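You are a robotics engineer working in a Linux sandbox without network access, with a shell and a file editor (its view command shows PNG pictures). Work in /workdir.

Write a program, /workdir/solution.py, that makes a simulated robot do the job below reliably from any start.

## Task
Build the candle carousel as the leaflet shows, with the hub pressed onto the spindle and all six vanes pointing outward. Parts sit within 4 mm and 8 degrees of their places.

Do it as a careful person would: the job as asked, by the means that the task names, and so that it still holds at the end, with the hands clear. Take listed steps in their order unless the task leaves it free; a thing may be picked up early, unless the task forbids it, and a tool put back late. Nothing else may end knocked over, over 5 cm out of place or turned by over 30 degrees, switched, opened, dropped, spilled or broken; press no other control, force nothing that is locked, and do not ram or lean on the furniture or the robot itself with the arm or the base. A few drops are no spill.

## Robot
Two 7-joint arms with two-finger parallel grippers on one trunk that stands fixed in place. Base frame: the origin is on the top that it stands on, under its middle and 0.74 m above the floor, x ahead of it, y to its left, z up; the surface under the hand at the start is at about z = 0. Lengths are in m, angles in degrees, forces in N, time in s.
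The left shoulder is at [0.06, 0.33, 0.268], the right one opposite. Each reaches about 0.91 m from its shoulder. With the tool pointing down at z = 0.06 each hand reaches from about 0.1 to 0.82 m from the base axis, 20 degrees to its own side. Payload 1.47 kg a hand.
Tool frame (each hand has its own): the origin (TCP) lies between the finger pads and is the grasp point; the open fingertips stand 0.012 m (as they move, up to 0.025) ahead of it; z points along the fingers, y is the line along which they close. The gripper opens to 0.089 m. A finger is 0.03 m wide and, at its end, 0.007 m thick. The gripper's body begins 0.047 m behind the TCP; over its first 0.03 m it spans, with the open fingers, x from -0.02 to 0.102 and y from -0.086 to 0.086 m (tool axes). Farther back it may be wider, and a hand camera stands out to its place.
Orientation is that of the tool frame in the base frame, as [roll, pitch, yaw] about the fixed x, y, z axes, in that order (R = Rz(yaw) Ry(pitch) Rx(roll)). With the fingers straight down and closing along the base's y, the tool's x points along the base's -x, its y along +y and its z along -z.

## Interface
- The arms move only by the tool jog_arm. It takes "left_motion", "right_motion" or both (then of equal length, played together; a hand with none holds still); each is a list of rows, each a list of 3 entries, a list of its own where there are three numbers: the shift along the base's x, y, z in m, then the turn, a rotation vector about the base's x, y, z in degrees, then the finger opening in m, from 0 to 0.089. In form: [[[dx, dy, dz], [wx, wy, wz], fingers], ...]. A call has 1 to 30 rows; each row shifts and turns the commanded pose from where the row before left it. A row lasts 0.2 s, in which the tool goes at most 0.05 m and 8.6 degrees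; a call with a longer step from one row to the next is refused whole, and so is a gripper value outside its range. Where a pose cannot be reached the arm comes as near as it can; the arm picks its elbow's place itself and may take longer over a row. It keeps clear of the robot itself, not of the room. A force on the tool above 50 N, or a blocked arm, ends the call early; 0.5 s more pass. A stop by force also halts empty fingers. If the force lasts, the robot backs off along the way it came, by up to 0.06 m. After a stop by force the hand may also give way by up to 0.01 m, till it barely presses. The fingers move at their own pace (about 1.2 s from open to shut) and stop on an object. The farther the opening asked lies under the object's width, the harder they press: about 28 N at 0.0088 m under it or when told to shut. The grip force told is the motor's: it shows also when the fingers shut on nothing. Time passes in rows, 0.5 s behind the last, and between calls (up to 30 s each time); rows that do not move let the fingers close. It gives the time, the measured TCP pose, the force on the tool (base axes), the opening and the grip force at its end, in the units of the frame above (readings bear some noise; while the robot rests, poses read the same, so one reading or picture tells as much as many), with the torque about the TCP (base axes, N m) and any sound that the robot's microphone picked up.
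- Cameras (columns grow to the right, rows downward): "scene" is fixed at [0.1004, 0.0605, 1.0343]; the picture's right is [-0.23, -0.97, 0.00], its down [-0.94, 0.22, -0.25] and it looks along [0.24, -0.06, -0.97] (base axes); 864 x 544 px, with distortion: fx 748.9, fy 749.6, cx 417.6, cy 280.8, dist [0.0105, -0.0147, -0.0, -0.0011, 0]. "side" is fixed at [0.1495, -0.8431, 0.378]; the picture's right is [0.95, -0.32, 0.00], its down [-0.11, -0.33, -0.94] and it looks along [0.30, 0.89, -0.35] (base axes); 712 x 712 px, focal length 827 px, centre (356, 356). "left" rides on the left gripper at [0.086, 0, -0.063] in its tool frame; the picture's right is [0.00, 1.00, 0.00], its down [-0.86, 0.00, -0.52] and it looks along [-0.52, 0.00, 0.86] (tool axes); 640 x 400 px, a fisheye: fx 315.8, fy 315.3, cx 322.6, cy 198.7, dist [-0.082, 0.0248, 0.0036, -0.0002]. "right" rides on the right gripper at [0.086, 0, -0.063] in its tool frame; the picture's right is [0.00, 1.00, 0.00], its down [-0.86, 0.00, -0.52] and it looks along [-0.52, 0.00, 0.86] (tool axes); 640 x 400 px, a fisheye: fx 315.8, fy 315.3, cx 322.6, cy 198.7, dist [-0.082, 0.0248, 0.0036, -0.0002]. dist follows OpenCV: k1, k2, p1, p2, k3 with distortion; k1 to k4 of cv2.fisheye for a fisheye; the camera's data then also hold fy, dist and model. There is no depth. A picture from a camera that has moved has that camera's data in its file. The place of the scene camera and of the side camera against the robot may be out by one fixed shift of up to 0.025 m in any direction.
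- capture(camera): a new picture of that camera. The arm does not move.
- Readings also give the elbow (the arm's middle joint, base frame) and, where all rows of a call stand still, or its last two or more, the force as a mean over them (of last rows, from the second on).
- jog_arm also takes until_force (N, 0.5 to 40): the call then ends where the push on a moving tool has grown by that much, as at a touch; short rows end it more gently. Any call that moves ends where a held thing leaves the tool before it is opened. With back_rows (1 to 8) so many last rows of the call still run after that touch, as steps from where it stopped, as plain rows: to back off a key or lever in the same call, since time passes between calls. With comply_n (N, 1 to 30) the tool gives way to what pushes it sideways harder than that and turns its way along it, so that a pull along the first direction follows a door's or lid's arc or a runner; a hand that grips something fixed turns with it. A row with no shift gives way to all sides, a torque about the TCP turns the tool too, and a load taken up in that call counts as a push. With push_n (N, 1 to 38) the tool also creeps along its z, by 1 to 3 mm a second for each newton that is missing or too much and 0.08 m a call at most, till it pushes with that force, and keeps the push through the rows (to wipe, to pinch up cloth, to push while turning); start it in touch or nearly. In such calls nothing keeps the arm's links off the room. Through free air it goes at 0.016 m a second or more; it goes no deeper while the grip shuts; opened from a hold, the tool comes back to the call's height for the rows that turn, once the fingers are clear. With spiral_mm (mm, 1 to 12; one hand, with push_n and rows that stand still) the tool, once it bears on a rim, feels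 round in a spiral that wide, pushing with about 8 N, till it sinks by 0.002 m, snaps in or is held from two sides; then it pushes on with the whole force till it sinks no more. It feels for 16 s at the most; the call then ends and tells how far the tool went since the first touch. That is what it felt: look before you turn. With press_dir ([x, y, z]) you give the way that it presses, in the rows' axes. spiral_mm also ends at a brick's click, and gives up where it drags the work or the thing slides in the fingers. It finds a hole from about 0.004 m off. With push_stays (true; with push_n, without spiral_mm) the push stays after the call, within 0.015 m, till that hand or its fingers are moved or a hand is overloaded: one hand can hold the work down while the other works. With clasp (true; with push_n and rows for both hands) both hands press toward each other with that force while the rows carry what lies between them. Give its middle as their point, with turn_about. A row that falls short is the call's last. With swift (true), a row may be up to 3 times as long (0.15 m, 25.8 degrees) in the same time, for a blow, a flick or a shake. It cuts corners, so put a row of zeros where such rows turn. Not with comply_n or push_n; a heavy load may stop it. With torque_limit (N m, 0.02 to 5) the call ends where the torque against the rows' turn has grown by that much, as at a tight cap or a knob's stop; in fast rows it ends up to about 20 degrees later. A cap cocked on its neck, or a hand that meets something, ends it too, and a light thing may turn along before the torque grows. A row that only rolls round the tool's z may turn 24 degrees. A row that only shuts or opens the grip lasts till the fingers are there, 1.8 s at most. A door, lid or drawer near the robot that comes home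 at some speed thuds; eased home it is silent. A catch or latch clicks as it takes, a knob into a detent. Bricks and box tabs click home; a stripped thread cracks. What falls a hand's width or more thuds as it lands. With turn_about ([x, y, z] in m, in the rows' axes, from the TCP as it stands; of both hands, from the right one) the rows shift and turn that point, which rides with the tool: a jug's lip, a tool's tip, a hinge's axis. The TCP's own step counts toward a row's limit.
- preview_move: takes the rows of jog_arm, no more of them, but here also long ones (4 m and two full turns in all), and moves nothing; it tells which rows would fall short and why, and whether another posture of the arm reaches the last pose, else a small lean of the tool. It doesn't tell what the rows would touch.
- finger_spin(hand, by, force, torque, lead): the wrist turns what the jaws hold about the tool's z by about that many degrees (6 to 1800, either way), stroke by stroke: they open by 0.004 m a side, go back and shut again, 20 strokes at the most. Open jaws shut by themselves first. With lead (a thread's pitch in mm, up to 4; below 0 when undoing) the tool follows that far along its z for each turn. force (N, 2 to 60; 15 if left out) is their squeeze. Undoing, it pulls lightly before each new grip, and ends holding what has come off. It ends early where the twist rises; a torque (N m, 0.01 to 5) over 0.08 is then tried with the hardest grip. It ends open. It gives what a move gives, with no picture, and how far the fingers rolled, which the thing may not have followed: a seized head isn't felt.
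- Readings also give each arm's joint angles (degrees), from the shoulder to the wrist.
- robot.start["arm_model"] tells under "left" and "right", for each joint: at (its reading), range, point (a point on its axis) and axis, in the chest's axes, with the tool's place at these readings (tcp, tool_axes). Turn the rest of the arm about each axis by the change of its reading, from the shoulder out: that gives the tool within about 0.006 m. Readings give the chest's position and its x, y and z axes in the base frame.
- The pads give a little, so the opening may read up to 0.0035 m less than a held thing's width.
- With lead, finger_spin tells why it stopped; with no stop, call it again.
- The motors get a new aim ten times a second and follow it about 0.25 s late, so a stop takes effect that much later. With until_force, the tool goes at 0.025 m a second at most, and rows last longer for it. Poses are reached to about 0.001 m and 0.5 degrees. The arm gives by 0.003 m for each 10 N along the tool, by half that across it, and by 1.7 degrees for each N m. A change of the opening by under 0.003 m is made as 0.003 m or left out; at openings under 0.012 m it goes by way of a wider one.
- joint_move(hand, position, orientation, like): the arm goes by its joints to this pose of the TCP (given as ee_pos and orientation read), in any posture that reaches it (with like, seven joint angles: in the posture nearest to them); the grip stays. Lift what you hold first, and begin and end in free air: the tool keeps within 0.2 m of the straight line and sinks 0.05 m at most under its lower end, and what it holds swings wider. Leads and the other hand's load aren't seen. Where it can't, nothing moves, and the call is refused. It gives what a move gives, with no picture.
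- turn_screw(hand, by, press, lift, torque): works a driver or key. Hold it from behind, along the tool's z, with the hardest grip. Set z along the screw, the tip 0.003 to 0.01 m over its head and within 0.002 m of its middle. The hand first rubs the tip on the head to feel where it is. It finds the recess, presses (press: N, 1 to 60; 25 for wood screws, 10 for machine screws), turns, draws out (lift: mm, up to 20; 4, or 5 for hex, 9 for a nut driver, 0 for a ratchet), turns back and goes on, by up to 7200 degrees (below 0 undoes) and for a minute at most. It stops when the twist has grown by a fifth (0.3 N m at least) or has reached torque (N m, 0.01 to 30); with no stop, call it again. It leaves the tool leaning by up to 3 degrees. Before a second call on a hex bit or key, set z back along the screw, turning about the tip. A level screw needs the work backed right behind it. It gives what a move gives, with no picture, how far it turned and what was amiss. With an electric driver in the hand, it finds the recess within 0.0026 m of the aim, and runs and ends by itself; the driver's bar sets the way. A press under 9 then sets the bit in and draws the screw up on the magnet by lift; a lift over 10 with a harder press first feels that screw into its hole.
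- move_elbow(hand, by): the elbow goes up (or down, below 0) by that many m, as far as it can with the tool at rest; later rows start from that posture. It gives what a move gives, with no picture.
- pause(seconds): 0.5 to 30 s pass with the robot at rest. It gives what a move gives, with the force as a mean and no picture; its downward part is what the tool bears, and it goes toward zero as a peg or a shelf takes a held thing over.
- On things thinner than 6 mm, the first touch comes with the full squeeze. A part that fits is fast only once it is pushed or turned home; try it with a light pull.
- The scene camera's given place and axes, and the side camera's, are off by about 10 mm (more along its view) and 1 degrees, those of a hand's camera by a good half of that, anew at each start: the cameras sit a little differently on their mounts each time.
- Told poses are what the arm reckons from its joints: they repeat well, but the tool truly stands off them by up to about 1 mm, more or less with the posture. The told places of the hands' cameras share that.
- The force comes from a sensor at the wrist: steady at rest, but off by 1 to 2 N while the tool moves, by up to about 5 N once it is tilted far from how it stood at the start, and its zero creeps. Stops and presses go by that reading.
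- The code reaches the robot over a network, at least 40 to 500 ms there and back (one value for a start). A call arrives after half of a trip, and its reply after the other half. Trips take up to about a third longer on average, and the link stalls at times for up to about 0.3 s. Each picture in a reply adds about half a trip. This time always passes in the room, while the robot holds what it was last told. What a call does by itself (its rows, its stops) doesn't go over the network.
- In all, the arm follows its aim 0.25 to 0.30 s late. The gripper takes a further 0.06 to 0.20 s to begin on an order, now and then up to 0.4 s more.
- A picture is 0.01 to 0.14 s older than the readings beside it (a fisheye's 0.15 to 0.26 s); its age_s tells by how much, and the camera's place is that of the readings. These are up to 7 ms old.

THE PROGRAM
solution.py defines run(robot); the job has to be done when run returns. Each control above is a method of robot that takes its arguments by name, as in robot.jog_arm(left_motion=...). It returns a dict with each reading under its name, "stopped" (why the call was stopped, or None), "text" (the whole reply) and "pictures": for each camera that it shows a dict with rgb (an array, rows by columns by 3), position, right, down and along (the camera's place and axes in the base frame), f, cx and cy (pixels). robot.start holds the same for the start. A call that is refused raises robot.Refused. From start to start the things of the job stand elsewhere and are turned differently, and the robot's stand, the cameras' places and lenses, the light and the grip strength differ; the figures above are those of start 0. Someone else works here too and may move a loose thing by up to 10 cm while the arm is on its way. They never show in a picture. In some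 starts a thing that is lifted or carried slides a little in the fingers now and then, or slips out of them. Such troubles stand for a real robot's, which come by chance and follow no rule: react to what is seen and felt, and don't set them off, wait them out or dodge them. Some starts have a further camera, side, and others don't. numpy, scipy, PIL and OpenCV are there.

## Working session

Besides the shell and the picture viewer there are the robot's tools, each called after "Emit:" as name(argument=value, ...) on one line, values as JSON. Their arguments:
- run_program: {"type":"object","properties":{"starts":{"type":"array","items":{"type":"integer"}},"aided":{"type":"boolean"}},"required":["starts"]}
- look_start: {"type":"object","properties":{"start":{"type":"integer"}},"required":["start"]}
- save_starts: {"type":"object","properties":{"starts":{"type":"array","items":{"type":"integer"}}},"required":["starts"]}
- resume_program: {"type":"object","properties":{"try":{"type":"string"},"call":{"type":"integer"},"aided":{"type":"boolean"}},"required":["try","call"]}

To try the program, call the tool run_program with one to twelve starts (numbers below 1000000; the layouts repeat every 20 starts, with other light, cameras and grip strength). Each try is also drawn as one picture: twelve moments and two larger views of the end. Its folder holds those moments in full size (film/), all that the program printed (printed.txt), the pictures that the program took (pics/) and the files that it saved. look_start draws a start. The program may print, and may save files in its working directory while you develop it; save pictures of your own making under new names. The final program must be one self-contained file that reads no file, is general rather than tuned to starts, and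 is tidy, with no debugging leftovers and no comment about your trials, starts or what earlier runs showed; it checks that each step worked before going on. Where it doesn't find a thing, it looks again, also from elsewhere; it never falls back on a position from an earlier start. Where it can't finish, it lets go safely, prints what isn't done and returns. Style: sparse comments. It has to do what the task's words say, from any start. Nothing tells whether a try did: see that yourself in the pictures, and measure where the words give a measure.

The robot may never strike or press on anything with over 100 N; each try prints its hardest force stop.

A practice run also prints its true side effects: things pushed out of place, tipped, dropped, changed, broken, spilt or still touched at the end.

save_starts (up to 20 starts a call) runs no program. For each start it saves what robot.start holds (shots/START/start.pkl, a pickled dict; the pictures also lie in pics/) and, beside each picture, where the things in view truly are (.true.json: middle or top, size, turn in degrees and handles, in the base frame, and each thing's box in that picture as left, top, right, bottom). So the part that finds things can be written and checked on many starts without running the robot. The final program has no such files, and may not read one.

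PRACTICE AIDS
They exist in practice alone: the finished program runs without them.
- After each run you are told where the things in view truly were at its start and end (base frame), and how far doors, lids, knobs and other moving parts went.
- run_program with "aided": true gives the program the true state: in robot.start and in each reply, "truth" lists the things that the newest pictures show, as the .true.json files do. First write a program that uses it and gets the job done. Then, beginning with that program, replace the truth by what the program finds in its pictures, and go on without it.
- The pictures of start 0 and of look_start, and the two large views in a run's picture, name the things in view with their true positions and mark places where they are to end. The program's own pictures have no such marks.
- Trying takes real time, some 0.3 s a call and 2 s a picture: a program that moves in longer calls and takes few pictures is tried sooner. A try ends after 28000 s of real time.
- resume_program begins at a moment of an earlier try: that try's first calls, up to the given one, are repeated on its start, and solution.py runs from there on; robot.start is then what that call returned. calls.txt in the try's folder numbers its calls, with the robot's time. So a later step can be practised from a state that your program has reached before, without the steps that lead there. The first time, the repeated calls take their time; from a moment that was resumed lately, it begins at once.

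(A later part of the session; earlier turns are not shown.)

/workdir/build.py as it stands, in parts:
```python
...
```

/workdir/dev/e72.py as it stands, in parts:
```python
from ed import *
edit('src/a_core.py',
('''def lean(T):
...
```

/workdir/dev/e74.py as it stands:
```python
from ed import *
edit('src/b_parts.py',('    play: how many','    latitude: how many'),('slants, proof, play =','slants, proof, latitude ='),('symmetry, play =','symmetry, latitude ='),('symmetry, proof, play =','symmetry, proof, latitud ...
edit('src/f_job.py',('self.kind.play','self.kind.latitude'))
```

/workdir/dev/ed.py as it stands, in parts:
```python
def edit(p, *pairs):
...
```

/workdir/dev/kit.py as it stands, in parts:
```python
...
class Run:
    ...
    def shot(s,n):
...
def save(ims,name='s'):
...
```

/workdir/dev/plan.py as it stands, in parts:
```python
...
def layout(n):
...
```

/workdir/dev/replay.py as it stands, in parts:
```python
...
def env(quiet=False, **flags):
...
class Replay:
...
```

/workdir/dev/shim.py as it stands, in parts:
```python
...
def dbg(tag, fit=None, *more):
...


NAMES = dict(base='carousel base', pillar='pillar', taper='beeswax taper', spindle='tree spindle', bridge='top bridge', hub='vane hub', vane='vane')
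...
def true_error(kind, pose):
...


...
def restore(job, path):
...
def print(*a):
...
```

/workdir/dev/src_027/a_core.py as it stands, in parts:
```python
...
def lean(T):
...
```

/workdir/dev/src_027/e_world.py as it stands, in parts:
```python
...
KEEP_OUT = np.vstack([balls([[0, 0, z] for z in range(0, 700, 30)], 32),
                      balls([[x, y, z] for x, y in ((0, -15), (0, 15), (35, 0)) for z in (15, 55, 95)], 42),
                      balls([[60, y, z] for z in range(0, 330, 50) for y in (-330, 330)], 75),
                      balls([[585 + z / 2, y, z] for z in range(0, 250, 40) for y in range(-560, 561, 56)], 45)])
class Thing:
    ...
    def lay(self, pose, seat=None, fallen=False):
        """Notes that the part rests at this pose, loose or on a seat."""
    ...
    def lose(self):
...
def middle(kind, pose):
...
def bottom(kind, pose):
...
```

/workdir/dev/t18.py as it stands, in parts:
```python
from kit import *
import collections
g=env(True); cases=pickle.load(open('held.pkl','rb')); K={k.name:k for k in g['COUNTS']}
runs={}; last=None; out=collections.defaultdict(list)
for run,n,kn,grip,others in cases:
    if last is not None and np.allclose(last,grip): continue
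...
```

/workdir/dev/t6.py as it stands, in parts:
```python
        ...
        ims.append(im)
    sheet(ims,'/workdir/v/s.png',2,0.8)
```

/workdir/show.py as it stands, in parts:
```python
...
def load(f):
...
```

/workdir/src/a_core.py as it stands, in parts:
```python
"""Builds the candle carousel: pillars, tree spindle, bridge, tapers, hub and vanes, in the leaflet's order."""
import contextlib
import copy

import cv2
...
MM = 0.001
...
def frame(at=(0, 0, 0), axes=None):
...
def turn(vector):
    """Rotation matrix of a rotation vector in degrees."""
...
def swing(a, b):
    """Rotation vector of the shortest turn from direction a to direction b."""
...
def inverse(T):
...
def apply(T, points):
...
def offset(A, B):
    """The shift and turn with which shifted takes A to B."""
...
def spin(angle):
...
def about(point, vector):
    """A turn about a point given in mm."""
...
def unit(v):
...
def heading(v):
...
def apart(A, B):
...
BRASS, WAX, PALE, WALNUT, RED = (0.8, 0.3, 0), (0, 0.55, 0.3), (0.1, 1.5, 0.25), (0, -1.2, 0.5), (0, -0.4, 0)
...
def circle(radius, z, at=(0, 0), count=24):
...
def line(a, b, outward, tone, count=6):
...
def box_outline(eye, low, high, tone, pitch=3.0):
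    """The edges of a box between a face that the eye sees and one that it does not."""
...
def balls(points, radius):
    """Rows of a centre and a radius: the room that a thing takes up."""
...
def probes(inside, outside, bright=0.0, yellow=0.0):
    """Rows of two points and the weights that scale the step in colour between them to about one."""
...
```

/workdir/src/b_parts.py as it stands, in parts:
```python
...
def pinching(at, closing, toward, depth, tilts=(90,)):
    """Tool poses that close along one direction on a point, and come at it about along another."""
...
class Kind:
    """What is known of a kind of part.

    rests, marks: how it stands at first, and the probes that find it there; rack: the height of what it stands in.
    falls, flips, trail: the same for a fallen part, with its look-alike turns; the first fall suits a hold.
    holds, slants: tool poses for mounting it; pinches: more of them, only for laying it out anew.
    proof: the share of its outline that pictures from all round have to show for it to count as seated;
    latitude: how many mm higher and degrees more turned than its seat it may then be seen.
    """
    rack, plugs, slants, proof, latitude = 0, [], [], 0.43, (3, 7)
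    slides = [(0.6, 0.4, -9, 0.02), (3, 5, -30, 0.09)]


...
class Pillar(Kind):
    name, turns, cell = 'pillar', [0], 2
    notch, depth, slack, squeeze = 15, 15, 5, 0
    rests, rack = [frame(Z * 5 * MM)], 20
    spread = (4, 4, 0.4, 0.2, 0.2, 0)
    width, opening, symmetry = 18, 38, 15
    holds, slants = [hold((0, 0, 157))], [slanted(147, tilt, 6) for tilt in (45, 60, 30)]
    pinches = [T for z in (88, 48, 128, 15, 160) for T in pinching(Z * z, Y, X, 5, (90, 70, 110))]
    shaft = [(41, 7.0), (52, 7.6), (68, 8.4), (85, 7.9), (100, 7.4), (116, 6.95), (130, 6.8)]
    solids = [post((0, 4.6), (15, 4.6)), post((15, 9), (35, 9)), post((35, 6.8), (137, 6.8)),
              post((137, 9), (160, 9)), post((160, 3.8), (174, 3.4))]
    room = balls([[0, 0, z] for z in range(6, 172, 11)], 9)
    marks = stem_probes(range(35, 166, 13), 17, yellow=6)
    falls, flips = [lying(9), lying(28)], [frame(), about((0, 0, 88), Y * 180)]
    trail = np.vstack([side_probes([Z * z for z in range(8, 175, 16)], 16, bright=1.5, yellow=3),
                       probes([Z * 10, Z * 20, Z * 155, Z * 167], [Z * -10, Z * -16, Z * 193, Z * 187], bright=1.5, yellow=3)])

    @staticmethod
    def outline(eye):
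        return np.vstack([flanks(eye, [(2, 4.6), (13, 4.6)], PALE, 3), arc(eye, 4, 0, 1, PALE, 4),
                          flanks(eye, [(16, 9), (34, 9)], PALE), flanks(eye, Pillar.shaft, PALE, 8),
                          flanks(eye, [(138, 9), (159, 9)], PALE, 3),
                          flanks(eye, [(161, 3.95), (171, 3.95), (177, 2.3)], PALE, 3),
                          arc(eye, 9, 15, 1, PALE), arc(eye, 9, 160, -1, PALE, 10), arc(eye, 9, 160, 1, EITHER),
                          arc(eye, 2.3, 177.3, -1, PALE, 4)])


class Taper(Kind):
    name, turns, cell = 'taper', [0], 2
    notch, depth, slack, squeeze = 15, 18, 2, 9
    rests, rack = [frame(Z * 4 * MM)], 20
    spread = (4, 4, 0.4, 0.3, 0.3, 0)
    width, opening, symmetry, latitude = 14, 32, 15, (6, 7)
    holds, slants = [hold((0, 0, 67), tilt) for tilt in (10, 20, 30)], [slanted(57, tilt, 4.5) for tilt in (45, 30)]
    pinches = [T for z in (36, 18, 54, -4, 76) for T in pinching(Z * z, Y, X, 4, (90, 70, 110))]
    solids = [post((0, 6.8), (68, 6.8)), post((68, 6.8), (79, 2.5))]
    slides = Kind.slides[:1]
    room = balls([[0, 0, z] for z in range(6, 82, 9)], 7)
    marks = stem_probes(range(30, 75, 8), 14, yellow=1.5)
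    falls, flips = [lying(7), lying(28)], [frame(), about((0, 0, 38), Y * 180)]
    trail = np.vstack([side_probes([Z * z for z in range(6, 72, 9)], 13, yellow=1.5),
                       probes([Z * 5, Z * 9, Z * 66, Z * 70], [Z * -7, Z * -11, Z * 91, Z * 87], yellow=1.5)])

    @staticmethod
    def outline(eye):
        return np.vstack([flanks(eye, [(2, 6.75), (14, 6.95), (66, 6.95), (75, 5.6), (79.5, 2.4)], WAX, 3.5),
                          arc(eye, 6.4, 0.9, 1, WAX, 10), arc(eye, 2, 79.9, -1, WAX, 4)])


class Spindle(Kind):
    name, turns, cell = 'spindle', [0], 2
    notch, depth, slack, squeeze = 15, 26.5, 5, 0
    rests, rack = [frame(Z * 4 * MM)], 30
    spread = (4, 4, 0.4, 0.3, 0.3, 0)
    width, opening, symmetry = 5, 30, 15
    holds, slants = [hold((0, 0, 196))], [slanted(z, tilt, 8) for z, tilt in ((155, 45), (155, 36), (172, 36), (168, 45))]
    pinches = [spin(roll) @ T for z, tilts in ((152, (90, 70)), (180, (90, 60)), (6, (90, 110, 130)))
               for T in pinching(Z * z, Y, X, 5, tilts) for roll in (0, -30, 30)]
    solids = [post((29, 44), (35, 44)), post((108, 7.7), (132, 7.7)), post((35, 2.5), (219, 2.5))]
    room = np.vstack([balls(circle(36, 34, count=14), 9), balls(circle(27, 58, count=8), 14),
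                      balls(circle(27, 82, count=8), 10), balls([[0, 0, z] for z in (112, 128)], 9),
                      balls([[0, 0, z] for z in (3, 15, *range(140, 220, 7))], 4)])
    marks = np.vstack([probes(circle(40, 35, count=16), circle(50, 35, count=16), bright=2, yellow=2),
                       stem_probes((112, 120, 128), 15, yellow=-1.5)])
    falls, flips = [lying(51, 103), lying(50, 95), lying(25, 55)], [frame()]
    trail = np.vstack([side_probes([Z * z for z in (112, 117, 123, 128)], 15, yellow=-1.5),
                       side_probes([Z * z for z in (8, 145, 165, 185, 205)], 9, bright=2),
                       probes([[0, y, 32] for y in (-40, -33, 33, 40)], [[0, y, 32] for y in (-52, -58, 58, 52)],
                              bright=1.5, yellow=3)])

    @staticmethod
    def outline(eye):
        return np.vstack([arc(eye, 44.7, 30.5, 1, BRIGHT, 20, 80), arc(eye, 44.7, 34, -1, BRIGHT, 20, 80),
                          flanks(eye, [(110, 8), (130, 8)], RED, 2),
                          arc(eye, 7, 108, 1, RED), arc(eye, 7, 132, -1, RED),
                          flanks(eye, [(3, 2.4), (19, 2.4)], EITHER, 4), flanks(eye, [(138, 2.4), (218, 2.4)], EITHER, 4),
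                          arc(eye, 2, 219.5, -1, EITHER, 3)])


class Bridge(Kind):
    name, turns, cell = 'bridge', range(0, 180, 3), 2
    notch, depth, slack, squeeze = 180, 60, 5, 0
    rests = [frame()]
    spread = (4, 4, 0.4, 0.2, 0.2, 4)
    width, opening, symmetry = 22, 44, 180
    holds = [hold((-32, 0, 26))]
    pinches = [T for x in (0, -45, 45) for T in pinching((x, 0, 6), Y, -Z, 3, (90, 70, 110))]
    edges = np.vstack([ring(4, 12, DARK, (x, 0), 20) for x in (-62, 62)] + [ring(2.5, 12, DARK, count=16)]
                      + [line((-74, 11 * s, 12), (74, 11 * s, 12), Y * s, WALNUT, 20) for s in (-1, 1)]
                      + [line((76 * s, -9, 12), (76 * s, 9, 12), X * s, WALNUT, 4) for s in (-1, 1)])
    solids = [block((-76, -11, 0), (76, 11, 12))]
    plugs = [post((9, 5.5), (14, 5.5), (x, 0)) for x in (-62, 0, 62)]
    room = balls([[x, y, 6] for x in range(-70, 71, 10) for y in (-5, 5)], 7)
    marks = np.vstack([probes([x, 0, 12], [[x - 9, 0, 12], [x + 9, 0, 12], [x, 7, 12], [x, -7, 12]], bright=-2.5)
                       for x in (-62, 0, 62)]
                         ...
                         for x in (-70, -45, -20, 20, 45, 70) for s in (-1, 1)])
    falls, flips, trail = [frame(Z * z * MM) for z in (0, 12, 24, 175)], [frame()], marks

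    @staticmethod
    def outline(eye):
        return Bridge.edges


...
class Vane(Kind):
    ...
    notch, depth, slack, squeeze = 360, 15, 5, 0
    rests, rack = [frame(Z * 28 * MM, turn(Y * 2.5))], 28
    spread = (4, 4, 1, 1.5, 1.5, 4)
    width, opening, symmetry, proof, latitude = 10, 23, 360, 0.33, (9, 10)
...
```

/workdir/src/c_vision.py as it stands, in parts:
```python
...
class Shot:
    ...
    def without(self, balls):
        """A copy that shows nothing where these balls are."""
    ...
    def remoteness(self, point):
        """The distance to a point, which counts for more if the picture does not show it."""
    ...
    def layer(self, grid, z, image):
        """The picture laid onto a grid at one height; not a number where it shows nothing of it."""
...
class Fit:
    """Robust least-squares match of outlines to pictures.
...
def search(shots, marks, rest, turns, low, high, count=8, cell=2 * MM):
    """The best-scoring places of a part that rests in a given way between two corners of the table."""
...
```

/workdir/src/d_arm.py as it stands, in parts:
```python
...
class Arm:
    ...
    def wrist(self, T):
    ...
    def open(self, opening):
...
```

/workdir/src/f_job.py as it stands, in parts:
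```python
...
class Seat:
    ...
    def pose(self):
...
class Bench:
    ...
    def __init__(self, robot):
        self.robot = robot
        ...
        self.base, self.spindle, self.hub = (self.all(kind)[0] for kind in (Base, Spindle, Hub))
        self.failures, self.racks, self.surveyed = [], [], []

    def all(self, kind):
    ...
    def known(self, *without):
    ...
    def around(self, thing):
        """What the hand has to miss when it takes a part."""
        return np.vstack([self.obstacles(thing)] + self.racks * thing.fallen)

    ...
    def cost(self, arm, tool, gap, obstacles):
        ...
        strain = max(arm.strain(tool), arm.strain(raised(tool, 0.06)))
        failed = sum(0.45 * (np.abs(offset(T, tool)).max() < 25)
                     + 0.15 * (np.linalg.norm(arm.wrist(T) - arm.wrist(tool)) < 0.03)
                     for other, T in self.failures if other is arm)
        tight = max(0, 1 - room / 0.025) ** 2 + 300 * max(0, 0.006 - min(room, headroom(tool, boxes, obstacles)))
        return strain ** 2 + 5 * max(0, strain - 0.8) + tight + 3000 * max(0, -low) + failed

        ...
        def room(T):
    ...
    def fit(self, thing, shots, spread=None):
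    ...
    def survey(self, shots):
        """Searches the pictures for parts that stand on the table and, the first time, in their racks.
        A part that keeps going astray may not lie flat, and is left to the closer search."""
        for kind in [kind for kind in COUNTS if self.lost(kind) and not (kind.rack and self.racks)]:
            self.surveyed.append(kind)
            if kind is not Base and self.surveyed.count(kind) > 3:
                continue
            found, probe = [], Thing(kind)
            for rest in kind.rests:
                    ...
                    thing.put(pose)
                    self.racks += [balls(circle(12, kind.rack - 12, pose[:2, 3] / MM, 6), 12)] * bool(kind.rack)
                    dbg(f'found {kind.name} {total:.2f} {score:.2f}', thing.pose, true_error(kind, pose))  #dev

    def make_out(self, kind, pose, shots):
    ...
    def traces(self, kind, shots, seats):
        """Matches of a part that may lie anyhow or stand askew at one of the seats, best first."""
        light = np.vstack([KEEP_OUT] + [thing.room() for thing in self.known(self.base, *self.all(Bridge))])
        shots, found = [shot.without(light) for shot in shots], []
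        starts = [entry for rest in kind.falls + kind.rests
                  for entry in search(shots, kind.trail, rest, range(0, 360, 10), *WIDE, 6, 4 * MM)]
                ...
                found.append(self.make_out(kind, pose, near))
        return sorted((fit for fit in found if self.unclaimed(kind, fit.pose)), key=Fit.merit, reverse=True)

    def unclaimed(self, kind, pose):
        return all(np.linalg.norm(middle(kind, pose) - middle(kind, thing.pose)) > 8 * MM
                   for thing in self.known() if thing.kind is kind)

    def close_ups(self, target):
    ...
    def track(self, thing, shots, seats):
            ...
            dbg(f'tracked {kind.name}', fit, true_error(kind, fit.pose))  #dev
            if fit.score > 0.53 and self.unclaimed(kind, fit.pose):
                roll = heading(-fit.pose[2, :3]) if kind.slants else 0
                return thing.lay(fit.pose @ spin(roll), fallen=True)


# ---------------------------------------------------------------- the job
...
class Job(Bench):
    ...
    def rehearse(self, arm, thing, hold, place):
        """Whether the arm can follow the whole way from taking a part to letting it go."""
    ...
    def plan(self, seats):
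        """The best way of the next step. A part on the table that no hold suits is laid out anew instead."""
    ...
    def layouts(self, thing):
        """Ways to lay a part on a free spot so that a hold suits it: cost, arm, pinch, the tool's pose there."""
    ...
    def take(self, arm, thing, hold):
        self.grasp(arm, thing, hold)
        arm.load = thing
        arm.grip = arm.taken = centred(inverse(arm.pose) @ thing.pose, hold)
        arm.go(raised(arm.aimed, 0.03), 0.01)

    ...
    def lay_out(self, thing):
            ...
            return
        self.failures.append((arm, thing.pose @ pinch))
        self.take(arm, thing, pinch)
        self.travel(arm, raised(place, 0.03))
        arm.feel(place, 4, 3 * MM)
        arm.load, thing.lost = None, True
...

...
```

```bash
cd /workdir/dev; cat > t35.py <<'EOF'
from kit import *
g=env(True)
ims=[]
for run,pt in (('032_start168',(0.42,0.12,0.01)),('032_start166',(0.315,0.155,0.01))):
    R=Run(g,run); caps=[n for n,(name,kw,r) in enumerate(R.log) if name=='capture' and kw['camera']!='scene' and 175<n<300]
    sh=sorted((R.shot(n) for n in caps),key=lambda s:s.remoteness(np.array(pt)))
    s=sh[0] if run.endswith('166') else sh[6]
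    ims.append(cv2.resize(np.clip(s.raw*1.3,0,255).astype(np.uint8),None,fx=1.25,fy=1.25))
save(ims)
# rectified top views of the racks
R=Run(g,'032_start168'); caps=[n for n,(name,kw,r) in enumerate(R.log) if name=='capture' and kw['camera']!='scene' and n<45]
shots=[R.shot(n) for n in caps]
xs,ys=np.arange(0.20,0.52,0.001),np.arange(-0.46,0.46,0.001)
grid=np.stack(np.broadcast_arrays(xs[:,None],ys[None],0.0),axis=-1)
L=np.nanmedian([s.layer(grid,0.02,s.rgb) for s in shots],axis=0)
im=cv2.resize(np.clip(np.nan_to_num(L)*1.4,0,255).astype(np.uint8),None,fx=1.8,fy=1.8)
for y in range(-450,460,50): cv2.putText(im,str(y),(int((y+460)*1.8)-10,12),0,.4,(0,255,0)); cv2.line(im,(int((y+460)*1.8),14),(int((y+460)*1.8),600),(0,120,0),1)
for x in range(250,520,50): cv2.putText(im,str(x),(0,int((x-200)*1.8)),0,.4,(0,255,0)); cv2.line(im,(0,int((x-200)*1.8)),(1700,int((x-200)*1.8)),(0,120,0),1)
a=cv2.imread('/workdir/v/s.png'); im=im[...,::-1]; w=max(a.shape[1],im.shape[1])
cv2.imwrite('/workdir/v/s.png',np.vstack([np.pad(i,((0,4),(0,w-i.shape[1]),(0,0))) for i in (a,im)]))
EOF
python3 t35.py 2>&1 | tail -3
```

```text
(no output)
```

View /workdir/v/s.png

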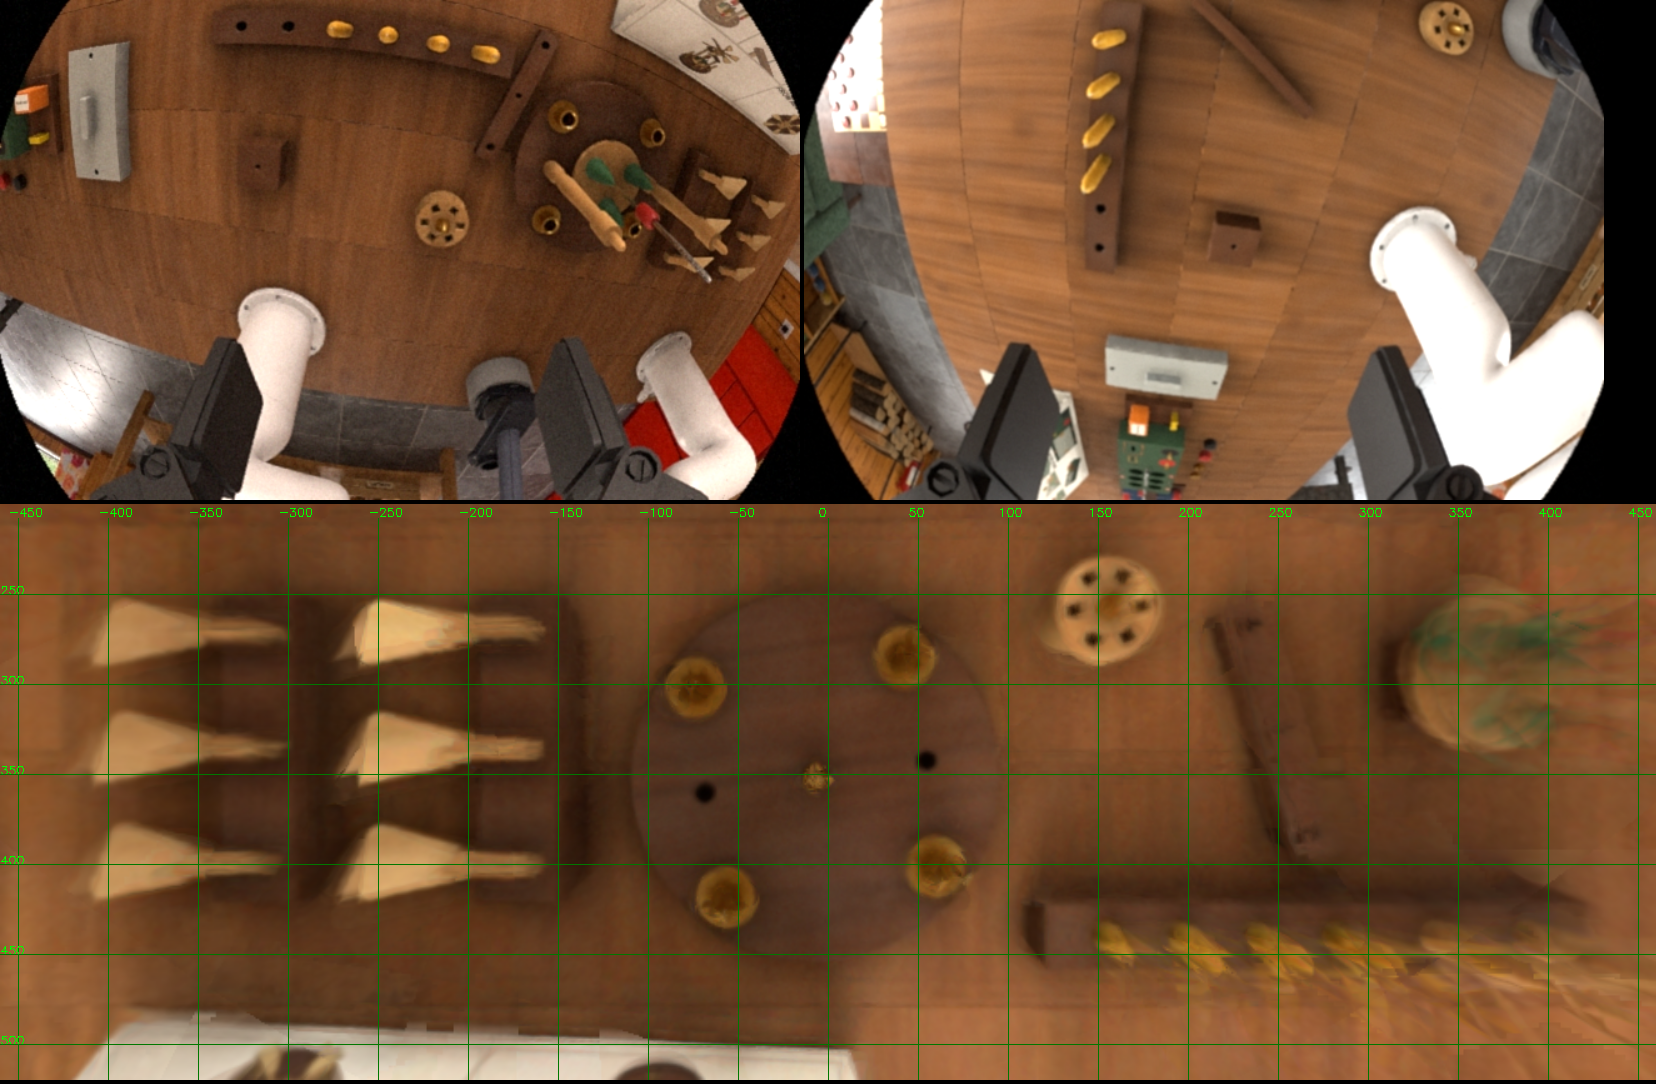

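```bash
cd /workdir/dev; cat > e75.py <<'EOF'
from ed import *
edit('src/b_parts.py',
('''    rests, marks: how it stands at first, and the probes that find it there; rack: the height of what it stands in.
''','''    rests, marks: how it stands at first, and the probes that find it there.
    rack, bed: the height of what it stands in, and how far that reaches behind it, ahead of it and to its sides.
'''),
('''    rests, rack = [frame(Z * 5 * MM)], 20
''','''    rests, rack, bed = [frame(Z * 5 * MM)], 20, (32, 32, 18)
'''),
('''    rests, rack = [frame(Z * 4 * MM)], 20
''','''    rests, rack, bed = [frame(Z * 4 * MM)], 20, (34, 34, 18)
'''),
('''    rests, rack = [frame(Z * 4 * MM)], 30
''','''    rests, rack, bed = [frame(Z * 4 * MM)], 30, (22, 22, 22)
'''),
('''    rests, rack = [frame(Z * 28 * MM, turn(Y * 2.5))], 28
''','''    rests, rack, bed = [frame(Z * 28 * MM, turn(Y * 2.5))], 28, (15, 33, 27)
'''),
('''    pinches = [T for x in (0, -45, 45) for T in pinching((x, 0, 6), Y, -Z, 3, (90, 70, 110))]
''','''    pinches = [T for x in (0, -45, 45) for closing, toward in ((Y, -Z), (Z, Y), (Z, -Y))
               for T in pinching((x, 0, 6), closing, toward, 3, (90, 70, 110))]
'''),
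('''    falls, flips, trail = [frame(Z * z * MM) for z in (0, 12, 24, 175)], [frame()], marks

    @staticmethod
    def outline(eye):
        return Bridge.edges
''','''    falls, flips = [frame(Z * z * MM) for z in (0, 12, 24, 175)], [frame(), about((0, 0, 6), X * 90)]
    trail = np.vstack([marks, probes([[x, 0, 12] for x in (-70, -66, 66, 70)], [[x, 0, 6] for x in (-86, -92, 92, 86)], yellow=-7)])

    @staticmethod
    def outline(eye):
        return Bridge.edges if unit(eye)[2] > 0.45 else box_outline(eye, (-76, -11, 0), (76, 11, 12), WALNUT, 5)
'''))
edit('src/a_core.py',('import contextlib\nimport copy\n','import collections\nimport contextlib\nimport copy\n'))
edit('src/f_job.py',
('self.failures, self.racks, self.surveyed = [], [], []','self.failures, self.racks, self.finds = [], [], collections.Counter()'),
('''self.racks * thing.fallen)''','''self.racks * (thing.fallen or not thing.kind.rack))'''),
('''        failed = sum(0.45 * (np.abs(offset(T, tool)).max() < 25)
                     + 0.15 * (np.linalg.norm(arm.wrist(T) - arm.wrist(tool)) < 0.03)
                     for other, T in self.failures if other is arm)
''','''        failed = sum(0.35 * (np.abs(offset(T, tool)).max() < 25)
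                     + 0.15 * (np.linalg.norm(arm.wrist(T) - arm.wrist(tool)) < 0.03)
                     for other, T in self.failures if other is arm)
        failed += sum(0.15 * (apart(T, tool) < 0.018) for _, T in self.failures)
'''),
('''        A part that keeps going astray may not lie flat, and is left to the closer search."""
''','''        A part that was found twice to no avail may not lie flat, and is left to the closer search once."""
'''),
('''            self.surveyed.append(kind)
            if kind is not Base and self.surveyed.count(kind) > 3:
                continue
''','''            if self.finds[kind] > 1 and kind is not Base:
                self.finds[kind] = 1
                continue
'''),
('''                    self.racks += [balls(circle(12, kind.rack - 12, pose[:2, 3] / MM, 6), 12)] * bool(kind.rack)
                    dbg(f'found {kind.name} {total:.2f} {score:.2f}', thing.pose, true_error(kind, pose))  #dev
''','''                    self.finds[kind] += 1
                    dbg(f'found {kind.name} {total:.2f} {score:.2f}', thing.pose, true_error(kind, pose))  #dev
        self.racks = self.racks or [self.rack(thing) for thing in self.known() if thing.kind.rack]

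    def rack(self, thing):
        """The room of the rack about a part. It runs along the row of a kind, and across the vanes."""
        kind, (behind, ahead, beside) = thing.kind, thing.kind.bed
        row = np.mean([other.pose[:3, 3] for other in self.known() if other.kind is kind], axis=0) - thing.pose[:3, 3]
        T = frame(thing.pose[:3, 3] * [1, 1, 0]) @ spin(heading(thing.pose[:3, 0] if kind is Vane else row))
        points = [[x, y, kind.rack - 7] for x in np.linspace(8 - behind, ahead - 8, 5) for y in np.linspace(8 - beside, beside - 8, 3)]
        return balls(apply(T, np.array(points) * MM) / MM, 9)
'''),
('''        light = np.vstack([KEEP_OUT] + [thing.room() for thing in self.known(self.base, *self.all(Bridge))])
        shots, found = [shot.without(light) for shot in shots], []
''','''        alike = self.racks if kind is Bridge else []
        alike = np.vstack([KEEP_OUT, *alike] + [thing.room() for thing in self.known(self.base, *self.all(Bridge))])
        shots, found = [shot.without(alike) for shot in shots], []
'''),
('''        return sorted((fit for fit in found if self.unclaimed(kind, fit.pose)), key=Fit.merit, reverse=True)

    def unclaimed(self, kind, pose):
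        return all(np.linalg.norm(middle(kind, pose) - middle(kind, thing.pose)) > 8 * MM
                   for thing in self.known() if thing.kind is kind)
''','''        return sorted((fit for fit in found if self.plausible(kind, fit.pose)), key=Fit.merit, reverse=True)

    def plausible(self, kind, pose):
        """Whether a pose is over the table, and not that of another part of the kind."""
        return bottom(kind, pose) > -9 * MM and all(np.linalg.norm(middle(kind, pose) - middle(kind, thing.pose)) > 8 * MM
                                                    for thing in self.known() if thing.kind is kind)
'''),
('if fit.score > 0.53 and self.unclaimed(kind, fit.pose):','if fit.score > 0.53 and self.plausible(kind, fit.pose):'),
('''        arm.load = thing
        arm.grip = arm.taken''','''        self.finds.clear()
        arm.load = thing
        arm.grip = arm.taken'''),
('''                break
        else:
            return
        self.failures.append((arm, thing.pose @ pinch))''','''                break
        else:
            return thing.lose()
        self.failures.append((arm, thing.pose @ pinch))'''))
EOF
PYTHONPATH=. python3 e75.py; cd ..; python3 build.py; cat dev/t27.py; cat dev/plan.py | head -40; ls runs/032_start166/state* runs/032_start168/state* runs/032_start171/state*; grep -n "Setback" runs/032_start166/trace.txt | head -2; grep -B3 "a bridge is not in sight" runs/032_start166/trace.txt | grep -o "#[0-9]*" | head -3
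```

```text
2030 lines
"""Plan from a saved state: python3 t27.py run [state]"""
from plan import *
import time
g['dbg']=lambda *a:None
for run in sys.argv[1:]:
    run,_,n=run.partition(':'); st=sorted((int(f.split('_')[-1][:-4]),f) for f in glob.glob(f'/workdir/runs/{run}/state_*.pkl')); st=[s for s in st if not n or s[0]<=int(n)][-1]
    job=Job(Replay(run)); restore(job,st[1])
    for a in job.arms: a.reading=a.aim=a.home; a.reaches=lambda keys: True
    job.use=lambda arm: None
    t0=time.time(); cost,thing,seat,arm,h,turned=job.choose(job.due()); K=thing.kind
    print(run,st[0],K.name,f'direct {arm.side} {cost:.1f} pick {job.cost(arm,thing.pose@h,K.opening,job.around(thing)):.1f} tilt {np.linalg.norm(split(thing.pose@h)[0]):.0f} {time.time()-t0:.0f}s',end=' | ')
    for _ in range(2):
        cost,arm,pinch,place=min(job.layouts(thing),key=lambda w:w[0]); P=place@inverse(pinch); ok=job.rehearse(arm,thing,pinch,place)
        print(f'lay {arm.side} {cost:.1f} pinch {[i for i,p in enumerate(K.pinches) if p is pinch]} tilt {np.linalg.norm(split(thing.pose@pinch)[0]):.0f}->{np.linalg.norm(split(place)[0]):.0f} lean {lean(P):.0f}',np.round(middle(K,P)[:2],2),ok,f'{time.time()-t0:.0f}s')
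        if ok: break
"""Dry run of the plan on true layouts: costs, clearances and strains."""
from kit import *
import json
g=env(True); globals().update({k:v for k,v in g.items() if k not in('print','__name__')})
def layout(n):
    class R: start=pickle.load(open(f'/workdir/shots/{n}/start.pkl','rb'))
    job=Job(R); ts=json.load(open(glob.glob(f'/workdir/shots/{n}/pics/*scene.true.json')[0]))
    ts=ts if isinstance(ts,list) else ts['things']
    t=lambda name:[x for x in ts if x['name']==name][0]
    for K in (Base,Bridge,Hub):
        x=t(NAMES[K.name]); job.lost(K)[0].lay(frame([*x['centre'][:2],0])@spin(x['yaw']))
    for K,ps in ((Pillar,[(.44,.335),(.44,.385)]),(Taper,[(.44,y) for y in (.154,.196,.238,.28)]),(Spindle,[(.295,.35)]),(Vane,[(x,y) for x in (.273,.335,.397) for y in (-.1605,-.3025)])):
        for p in ps: job.lost(K)[0].lay(frame([*p,0])@spin(-90)@K.rests[0])
    for a in job.arms: a.reading=a.aim=a.home; a.reaches=lambda keys: True
    job.use=lambda arm: None
    return job
if __name__=='__main__':
  for n in map(int,sys.argv[1:]):
    job=layout(n); out=[]
    while job.due():
        nf=len(job.failures); thing,seat,arm,h,turned=job.plan(job.due()); ob=job.obstacles(thing); ob2=job.obstacles(thing,seat.support) if seat.kind is Vane else ob; bx=hand_boxes(seat.kind.opening)
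        A=thing.pose@h; B=seat.pose@turned@h
        c=[min(clearance(raised(T,z),bx,o) for z in np.arange(0,.25,.01))/MM for T,o in ((A,ob),(B,ob2))]
        out.append(f"{seat.kind.name[0]}{arm.side[0].upper()}{np.linalg.norm(split(A)[0]):.0f}:{c[0]:.0f}/{c[1]:.0f}"+(f"!{max(arm.strain(A),arm.strain(B)):.1f}" if max(arm.strain(A),arm.strain(B))>0.7 else '')+'X'*(len(job.failures)-nf))
        thing.lay(seat.pose@turned,seat)
        for a in job.arms: a.reading=a.aim=raised(B,.055) if a is arm else a.home
    print(n,' '.join(out))
runs/032_start166/state_117.pkl
runs/032_start166/state_48.pkl
runs/032_start166/state_542.pkl
runs/032_start166/state_584.pkl
runs/032_start166/state_628.pkl
runs/032_start166/state_671.pkl
runs/032_start166/state_714.pkl
runs/032_start166/state_72.pkl
runs/032_start166/state_757.pkl
runs/032_start166/state_94.pkl
runs/032_start168/state_114.pkl
runs/032_start168/state_180.pkl
runs/032_start168/state_232.pkl
runs/032_start168/state_285.pkl
runs/032_start168/state_337.pkl
runs/032_start168/state_393.pkl
runs/032_start168/state_447.pkl
runs/032_start168/state_47.pkl
runs/032_start168/state_502.pkl
runs/032_start168/state_556.pkl
runs/032_start168/state_611.pkl
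runs/032_start168/state_666.pkl
runs/032_start168/state_69.pkl
runs/032_start168/state_721.pkl
runs/032_start168/state_91.pkl
runs/032_start171/state_1006.pkl
runs/032_start171/state_116.pkl
runs/032_start171/state_177.pkl
runs/032_start171/state_209.pkl
runs/032_start171/state_234.pkl
runs/032_start171/state_256.pkl
runs/032_start171/state_277.pkl
runs/032_start171/state_297.pkl
runs/032_start171/state_365.pkl
runs/032_start171/state_452.pkl
runs/032_start171/state_46.pkl
runs/032_start171/state_71.pkl
runs/032_start171/state_93.pkl
runs/032_start171/state_949.pkl
162:Setback: DEV DROP bridge
217:Setback: a bridge is not in sight
#189
```

```bash
cd /workdir/dev; cat > e76.py <<'EOF'
from ed import *
edit('src/f_job.py',('''            return thing.lose()
''','''            thing.lose()
            return
'''),('''                return thing.lay(fit.pose @ spin(roll), fallen=True)
''','''                thing.lay(fit.pose @ spin(roll), fallen=True)
                break
'''))
edit('dev/plan.py',("    for a in job.arms: a.reading=a.aim=a.home; a.reaches","    job.racks=[job.rack(t) for t in job.known() if t.kind.rack]\n    for a in job.arms: a.reading=a.aim=a.home; a.reaches"))
edit('dev/t27.py',("restore(job,st[1])","restore(job,st[1]); job.racks=layout(0).racks"),("lean {lean(P):.0f}","lean {np.linalg.norm(swing(P[:3,2],Z)):.0f}"))
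EOF
PYTHONPATH=. python3 e76.py; cd ..; python3 build.py; cd dev; cat > t36.py <<'EOF'
from plan import *
import time
run=sys.argv[1]; st=int(sys.argv[2]); lo,hi=int(sys.argv[3]),int(sys.argv[4]); K=g[sys.argv[5]]
R=Run(g,run); job=Job(Replay(run)); restore(job,f'/workdir/runs/{run}/state_{st}.pkl'); job.racks=layout(0).racks
shots=[R.shot(n) for n,(name,kw,r) in enumerate(R.log) if name=='capture' and lo<=n<=hi]; print(len(shots))
g['_S']['last_truth']=[r for _,_,r in R.log[:hi] if r.get('truth') and any(t['name']==NAMES[K.name] for t in r['truth'])][-1]['truth']
thing=job.all(K)[0]; thing.lose(); t=time.time()
fits=job.traces(K,shots,[])
for f in fits[:4]: print(f'{f.score:.2f}',f.count,g['_p'](f.pose),true_error(K,f.pose))
print(time.time()-t)
thing.lay(fits[0].pose,fallen=True); g['dbg']=lambda *a:None
for a in job.arms: a.reading=a.aim=a.home; a.reaches=lambda keys: True
job.use=lambda arm: None
cost,arm,pinch,place=min(job.layouts(thing),key=lambda w:w[0]); P=place@inverse(pinch); print(cost,arm.side,g['_p'](thing.pose@pinch),g['_p'](place),g['_p'](P),job.rehearse(arm,thing,pinch,place))
EOF
python3 t36.py 032_start166 117 135 189 Bridge; python3 t27.py 032_start168:180; python3 plan.py $(seq 0 19) | awk '{print $1,$5,$10}' | tr '\n' ';'
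```

```text
2032 lines
15
0.80 230 [311.57 149.76  11.  ] yaw 144.7 lean [-72.13  50.98] TRUE[ 0.  -0.3  0.2] yaw -36.0 tilt 90
0.80 230 [311.57 149.76  11.  ] yaw 144.7 lean [-72.13  50.98] TRUE[ 0.  -0.3  0.2] yaw -36.0 tilt 90
0.26 35 [295.39 -35.77  21.97] yaw 56.0 lean [13.24 22.7 ] TRUE[ -21.9 -189.4    5.6] yaw -36.0 tilt 90
0.30 52 [ 342.64 -350.5    14.99] yaw -1.1 lean [-62.17   3.72] TRUE[  28.  -500.2    6.8] yaw -36.0 tilt 90
15.765856266021729
2.297003422085605 right [319.61 150.57  34.95] yaw 144.1 lean [-10.42 -17.51] [262.48 182.72  40.77] yaw 100.0 lean [ 10.   -56.72] [273.67 198.88  24.89] yaw 117.1 lean [-5.63 31.91] True
032_start168 180 bridge direct right 7.1 pick 6.3 tilt 0 0s | lay left 5.2 pinch [] tilt 20->20 lean 0 [ 0.16 -0.08] False 3s
lay right 5.4 pinch [] tilt 20->20 lean 0 [ 0.16 -0.08] False 6s
0 bR0:71/6 hL0:36/-4;1 bR0:26/6 hR0:30/-4;2 bR0:25/6 hR0:54/-4;3 bR0:28/6 hL0:15/-4;4 bR0:55/6 hR0:69/-4;5 bR0:5/6 hL0:15/-4;6 bR0:61/6 hL0:23/-4;7 bR0:61/6 hR0:63/-4;8 bR0:33/6 hR0:33/-4;9 bR0:39/6 hR0:34/-4;10 bR0:42/6 hR0:52/-4;11 bR0:35/6 hL0:13/-4;12 bR0:41/6 hR0:27/-4;13 bR0:47/6 hL0:32/-4;14 bL0:30/6 hR0:47/-4;15 bR0:53/6 hR0:28/-4;16 bR0:35/6 hR0:49/-4;17 bR0:48/6 hL0:16/-4;18 bR0:18/6 hR0:33/-4;19 bR0:48/6 hR0:60/-4;
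```

```bash
cd /workdir/dev; sed -i 's/pinches = \[T for x in (0, -45, 45) for closing/pinches = [T for x in (0, -35, 35, -66, 66) for closing/' ../src/b_parts.py; cd ..; python3 build.py; cd dev; python3 t27.py 032_start168:180; cat > t37.py <<'EOF'
"""Rewrites the racks of a saved state."""
from plan import *
for p in sys.argv[1:]:
    a,b,c=pickle.load(open(p,'rb')); pickle.dump((a,b,(c[0],c[1],layout(0).racks)),open(p,'wb'))
EOF
python3 t37.py ../runs/032_start168/state_180.pkl ../runs/032_start166/state_117.pkl ../runs/032_start171/state_365.pkl; cd ..; grep -n "DEV DROP" -B2 -A2 runs/032_start166/trace.txt | cut -c1-100
```

```text
2032 lines
032_start168 180 bridge direct right 7.1 pick 6.3 tilt 0 0s | lay right 0.6 pinch [] tilt 0->0 lean 0 [ 0.16 -0.  ] True 4s
160-  #135 t268 jog r 4r  p[262.9 183.2  55.1] o[-179.9   -0.2  -31.1] F[-0.1  0.1 -0.9] gap 22.0/26
161-  #137 t271 jog r 8r  p[359.9  98.8 267.6] o[-179.8   -0.1  -31. ] F[-0.2  0.2 -0.3] gap 29.6/0 
162:Setback: DEV DROP bridge
163-  #139 t276 jog r 6r  p[359.8  98.5 359.8] o[-179.9   -0.1  -31. ] F[-0.1 -0.1 -0.4] gap 29.6/0 
164-  #141 t279 jog r 8r  p[305.5 -31.1 332.6] o[-179.8   -6.8  -80.2] F[ 0.  -0.1 -0.1] gap 88.8/0 
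```

```bash
cd /workdir; python3 build.py RESUME=/workdir/runs/032_start166/state_117.pkl STOP=6
```

```text
2032 lines
```

Emit:
resume_program(try="032_start166", call=137, aided=true)

```text
start 166: the program ran to its end; ended at 1042 s after 385 calls; force stops 0; side effects: none; picture: runs/033_start166/film.png
truly, at the start (base frame, m): carousel base middle [0.317, -0.017, 0.02], turned -99.0 degrees; pillar middle [0.44, 0.385, 0.094], turned -90.0 degrees; pillar middle [0.44, 0.335, 0.094], turned -90.0 degrees; beeswax taper middle [0.44, 0.28, 0.044], turned -90.0 degrees; beeswax taper middle [0.44, 0.238, 0.044], turned -90.0 degrees; beeswax taper middle [0.44, 0.196, 0.044], turned -90.0 degrees; beeswax taper middle [0.44, 0.154, 0.044], turned -90.0 degrees; tree spindle middle [0.295, 0.35, 0.114], turned -90.0 degrees; top bridge middle [0.235, 0.201, 0.006], turned -31.0 degrees; vane middle [0.273, -0.206, 0.026], turned -90.0 degrees; vane middle [0.335, -0.206, 0.026], turned -90.0 degrees; vane middle [0.397, -0.206, 0.026], turned -90.0 degrees; vane middle [0.273, -0.348, 0.026], turned -90.0 degrees; vane middle [0.335, -0.348, 0.026], turned -90.0 degrees; vane middle [0.397, -0.348, 0.026], turned -90.0 degrees; vane hub middle [0.131, 0.059, 0.021], turned -91.0 degrees
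truly, at the end (base frame, m): carousel base middle [0.317, -0.017, 0.02], turned -99.0 degrees; pillar middle [0.327, 0.045, 0.096], turned -144.0 degrees; pillar middle [0.307, -0.078, 0.096], turned -144.0 degrees; beeswax taper middle [0.44, 0.28, 0.044], turned -90.0 degrees; beeswax taper middle [0.44, 0.238, 0.044], turned -90.0 degrees; beeswax taper middle [0.44, 0.196, 0.044], turned -90.0 degrees; beeswax taper middle [0.44, 0.154, 0.044], turned -90.0 degrees; tree spindle middle [0.317, -0.017, 0.116], turned -141.0 degrees; top bridge middle [0.311, 0.199, 0.011], turned 120.0 degrees; vane middle [0.273, -0.206, 0.026], turned -90.0 degrees; vane middle [0.335, -0.206, 0.026], turned -90.0 degrees; vane middle [0.397, -0.206, 0.026], turned -90.0 degrees; vane middle [0.273, -0.348, 0.026], turned -90.0 degrees; vane middle [0.335, -0.348, 0.026], turned -90.0 degrees; vane middle [0.397, -0.348, 0.026], turned -90.0 degrees; vane hub middle [0.131, 0.059, 0.021], turned -91.0 degrees
Setback: the bridge is not where it was
Setback: no hand could bring the bridge to its place as it lay
Setback: no hand could bring the bridge to its place as it lay
Setback: no hand could bring the bridge to its place as it lay
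Setback: no hand could bring the bridge to its place as it lay
Setback: no hand could bring the bridge to its place as it lay
RuntimeError: dev stop
calls 502 pics 89 wall 767 cpu 122
```

```bash
cd /workdir; python3 build.py RESUME=/workdir/runs/032_start168/state_180.pkl STOP=6
```

```text
2032 lines
```

Emit:
resume_program(try="032_start168", call=180, aided=true)

```text
start 168: the program ran to its end; ended at 1046 s after 439 calls; force stops 0; side effects: none; picture: runs/034_start168/film.png
truly, at the start (base frame, m): carousel base middle [0.351, -0.008, 0.02], turned -82.0 degrees; pillar middle [0.44, 0.385, 0.094], turned -90.0 degrees; pillar middle [0.44, 0.335, 0.094], turned -90.0 degrees; beeswax taper middle [0.44, 0.28, 0.044], turned -90.0 degrees; beeswax taper middle [0.44, 0.238, 0.044], turned -90.0 degrees; beeswax taper middle [0.44, 0.196, 0.044], turned -90.0 degrees; beeswax taper middle [0.44, 0.154, 0.044], turned -90.0 degrees; tree spindle middle [0.295, 0.35, 0.114], turned -90.0 degrees; top bridge middle [0.324, 0.256, 0.006], turned 17.0 degrees; vane middle [0.273, -0.206, 0.026], turned -90.0 degrees; vane middle [0.335, -0.206, 0.026], turned -90.0 degrees; vane middle [0.397, -0.206, 0.026], turned -90.0 degrees; vane middle [0.273, -0.348, 0.026], turned -90.0 degrees; vane middle [0.335, -0.348, 0.026], turned -90.0 degrees; vane middle [0.397, -0.348, 0.026], turned -90.0 degrees; vane hub middle [0.258, 0.153, 0.021], turned -86.0 degrees
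truly, at the end (base frame, m): carousel base middle [0.351, -0.008, 0.02], turned -82.0 degrees; pillar middle [0.342, 0.053, 0.096], turned -141.0 degrees; pillar middle [0.36, -0.069, 0.096], turned -142.0 degrees; beeswax taper middle [0.417, -0.058, 0.062], turned -142.0 degrees; beeswax taper middle [0.302, -0.074, 0.062], turned -157.0 degrees; beeswax taper middle [0.285, 0.041, 0.062], turned -172.0 degrees; beeswax taper middle [0.4, 0.057, 0.062], turned -21.0 degrees; tree spindle middle [0.351, -0.008, 0.116], turned -142.0 degrees; top bridge middle [0.351, -0.008, 0.172], turned -82.0 degrees; vane middle [0.366, 0.055, 0.225], turned 77.0 degrees; vane middle [0.289, -0.027, 0.225], turned -163.0 degrees; vane middle [0.413, 0.011, 0.225], turned 17.0 degrees; vane middle [0.337, -0.071, 0.225], turned -103.0 degrees; vane middle [0.398, -0.052, 0.225], turned -43.0 degrees; vane middle [0.303, 0.036, 0.225], turned 137.0 degrees; vane hub middle [0.351, -0.008, 0.223], turned -103.0 degrees
Setback: no hand could bring the bridge to its place as it lay
Setback: the fingers met something on their way to the bridge
The carousel is built.
calls 619 pics 94 wall 707 cpu 46
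```

```bash
cd /workdir; python3 build.py RESUME=/workdir/runs/032_start171/state_365.pkl STOP=6
```

```text
2032 lines
```

Emit:
resume_program(try="032_start171", call=365, aided=true)

```text
start 171: the program ran to its end; ended at 858 s after 206 calls; force stops 0; side effects: none; picture: runs/035_start171/film.png
truly, at the start (base frame, m): carousel base middle [0.298, -0.017, 0.02], turned -89.0 degrees; pillar middle [0.44, 0.385, 0.094], turned -90.0 degrees; pillar middle [0.44, 0.335, 0.094], turned -90.0 degrees; beeswax taper middle [0.44, 0.28, 0.044], turned -90.0 degrees; beeswax taper middle [0.44, 0.238, 0.044], turned -90.0 degrees; beeswax taper middle [0.44, 0.196, 0.044], turned -90.0 degrees; beeswax taper middle [0.44, 0.154, 0.044], turned -90.0 degrees; tree spindle middle [0.295, 0.35, 0.114], turned -90.0 degrees; top bridge middle [0.282, 0.245, 0.006], turned 2.0 degrees; vane middle [0.273, -0.206, 0.026], turned -90.0 degrees; vane middle [0.335, -0.206, 0.026], turned -90.0 degrees; vane middle [0.397, -0.206, 0.026], turned -90.0 degrees; vane middle [0.273, -0.348, 0.026], turned -90.0 degrees; vane middle [0.335, -0.348, 0.026], turned -90.0 degrees; vane middle [0.397, -0.348, 0.026], turned -90.0 degrees; vane hub middle [0.14, 0.038, 0.021], turned -95.0 degrees
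truly, at the end (base frame, m): carousel base middle [0.298, -0.017, 0.02], turned -89.0 degrees; pillar middle [0.297, 0.045, 0.096], turned -149.0 degrees; pillar middle [0.3, -0.079, 0.096], turned -148.0 degrees; beeswax taper middle [0.241, -0.077, 0.062], turned 167.0 degrees; beeswax taper middle [0.239, 0.04, 0.062], turned -165.0 degrees; beeswax taper middle [0.355, 0.042, 0.062], turned -103.0 degrees; beeswax taper middle [0.358, -0.074, 0.062], turned -164.0 degrees; tree spindle middle [0.299, -0.017, 0.116], turned -149.0 degrees; top bridge middle [0.299, -0.017, 0.172], turned -89.0 degrees; vane middle [0.238, -0.04, 0.225], turned -159.0 degrees; vane middle [0.359, 0.007, 0.224], turned 21.0 degrees; vane middle [0.35, -0.057, 0.225], turned -39.0 degrees; vane middle [0.309, 0.048, 0.224], turned 81.0 degrees; vane middle [0.248, 0.025, 0.225], turned 141.0 degrees; vane middle [0.289, -0.08, 0.225], turned -99.0 degrees; vane hub middle [0.299, -0.016, 0.223], turned -99.0 degrees
The carousel is built.
calls 571 pics 40 wall 324 cpu 11
```

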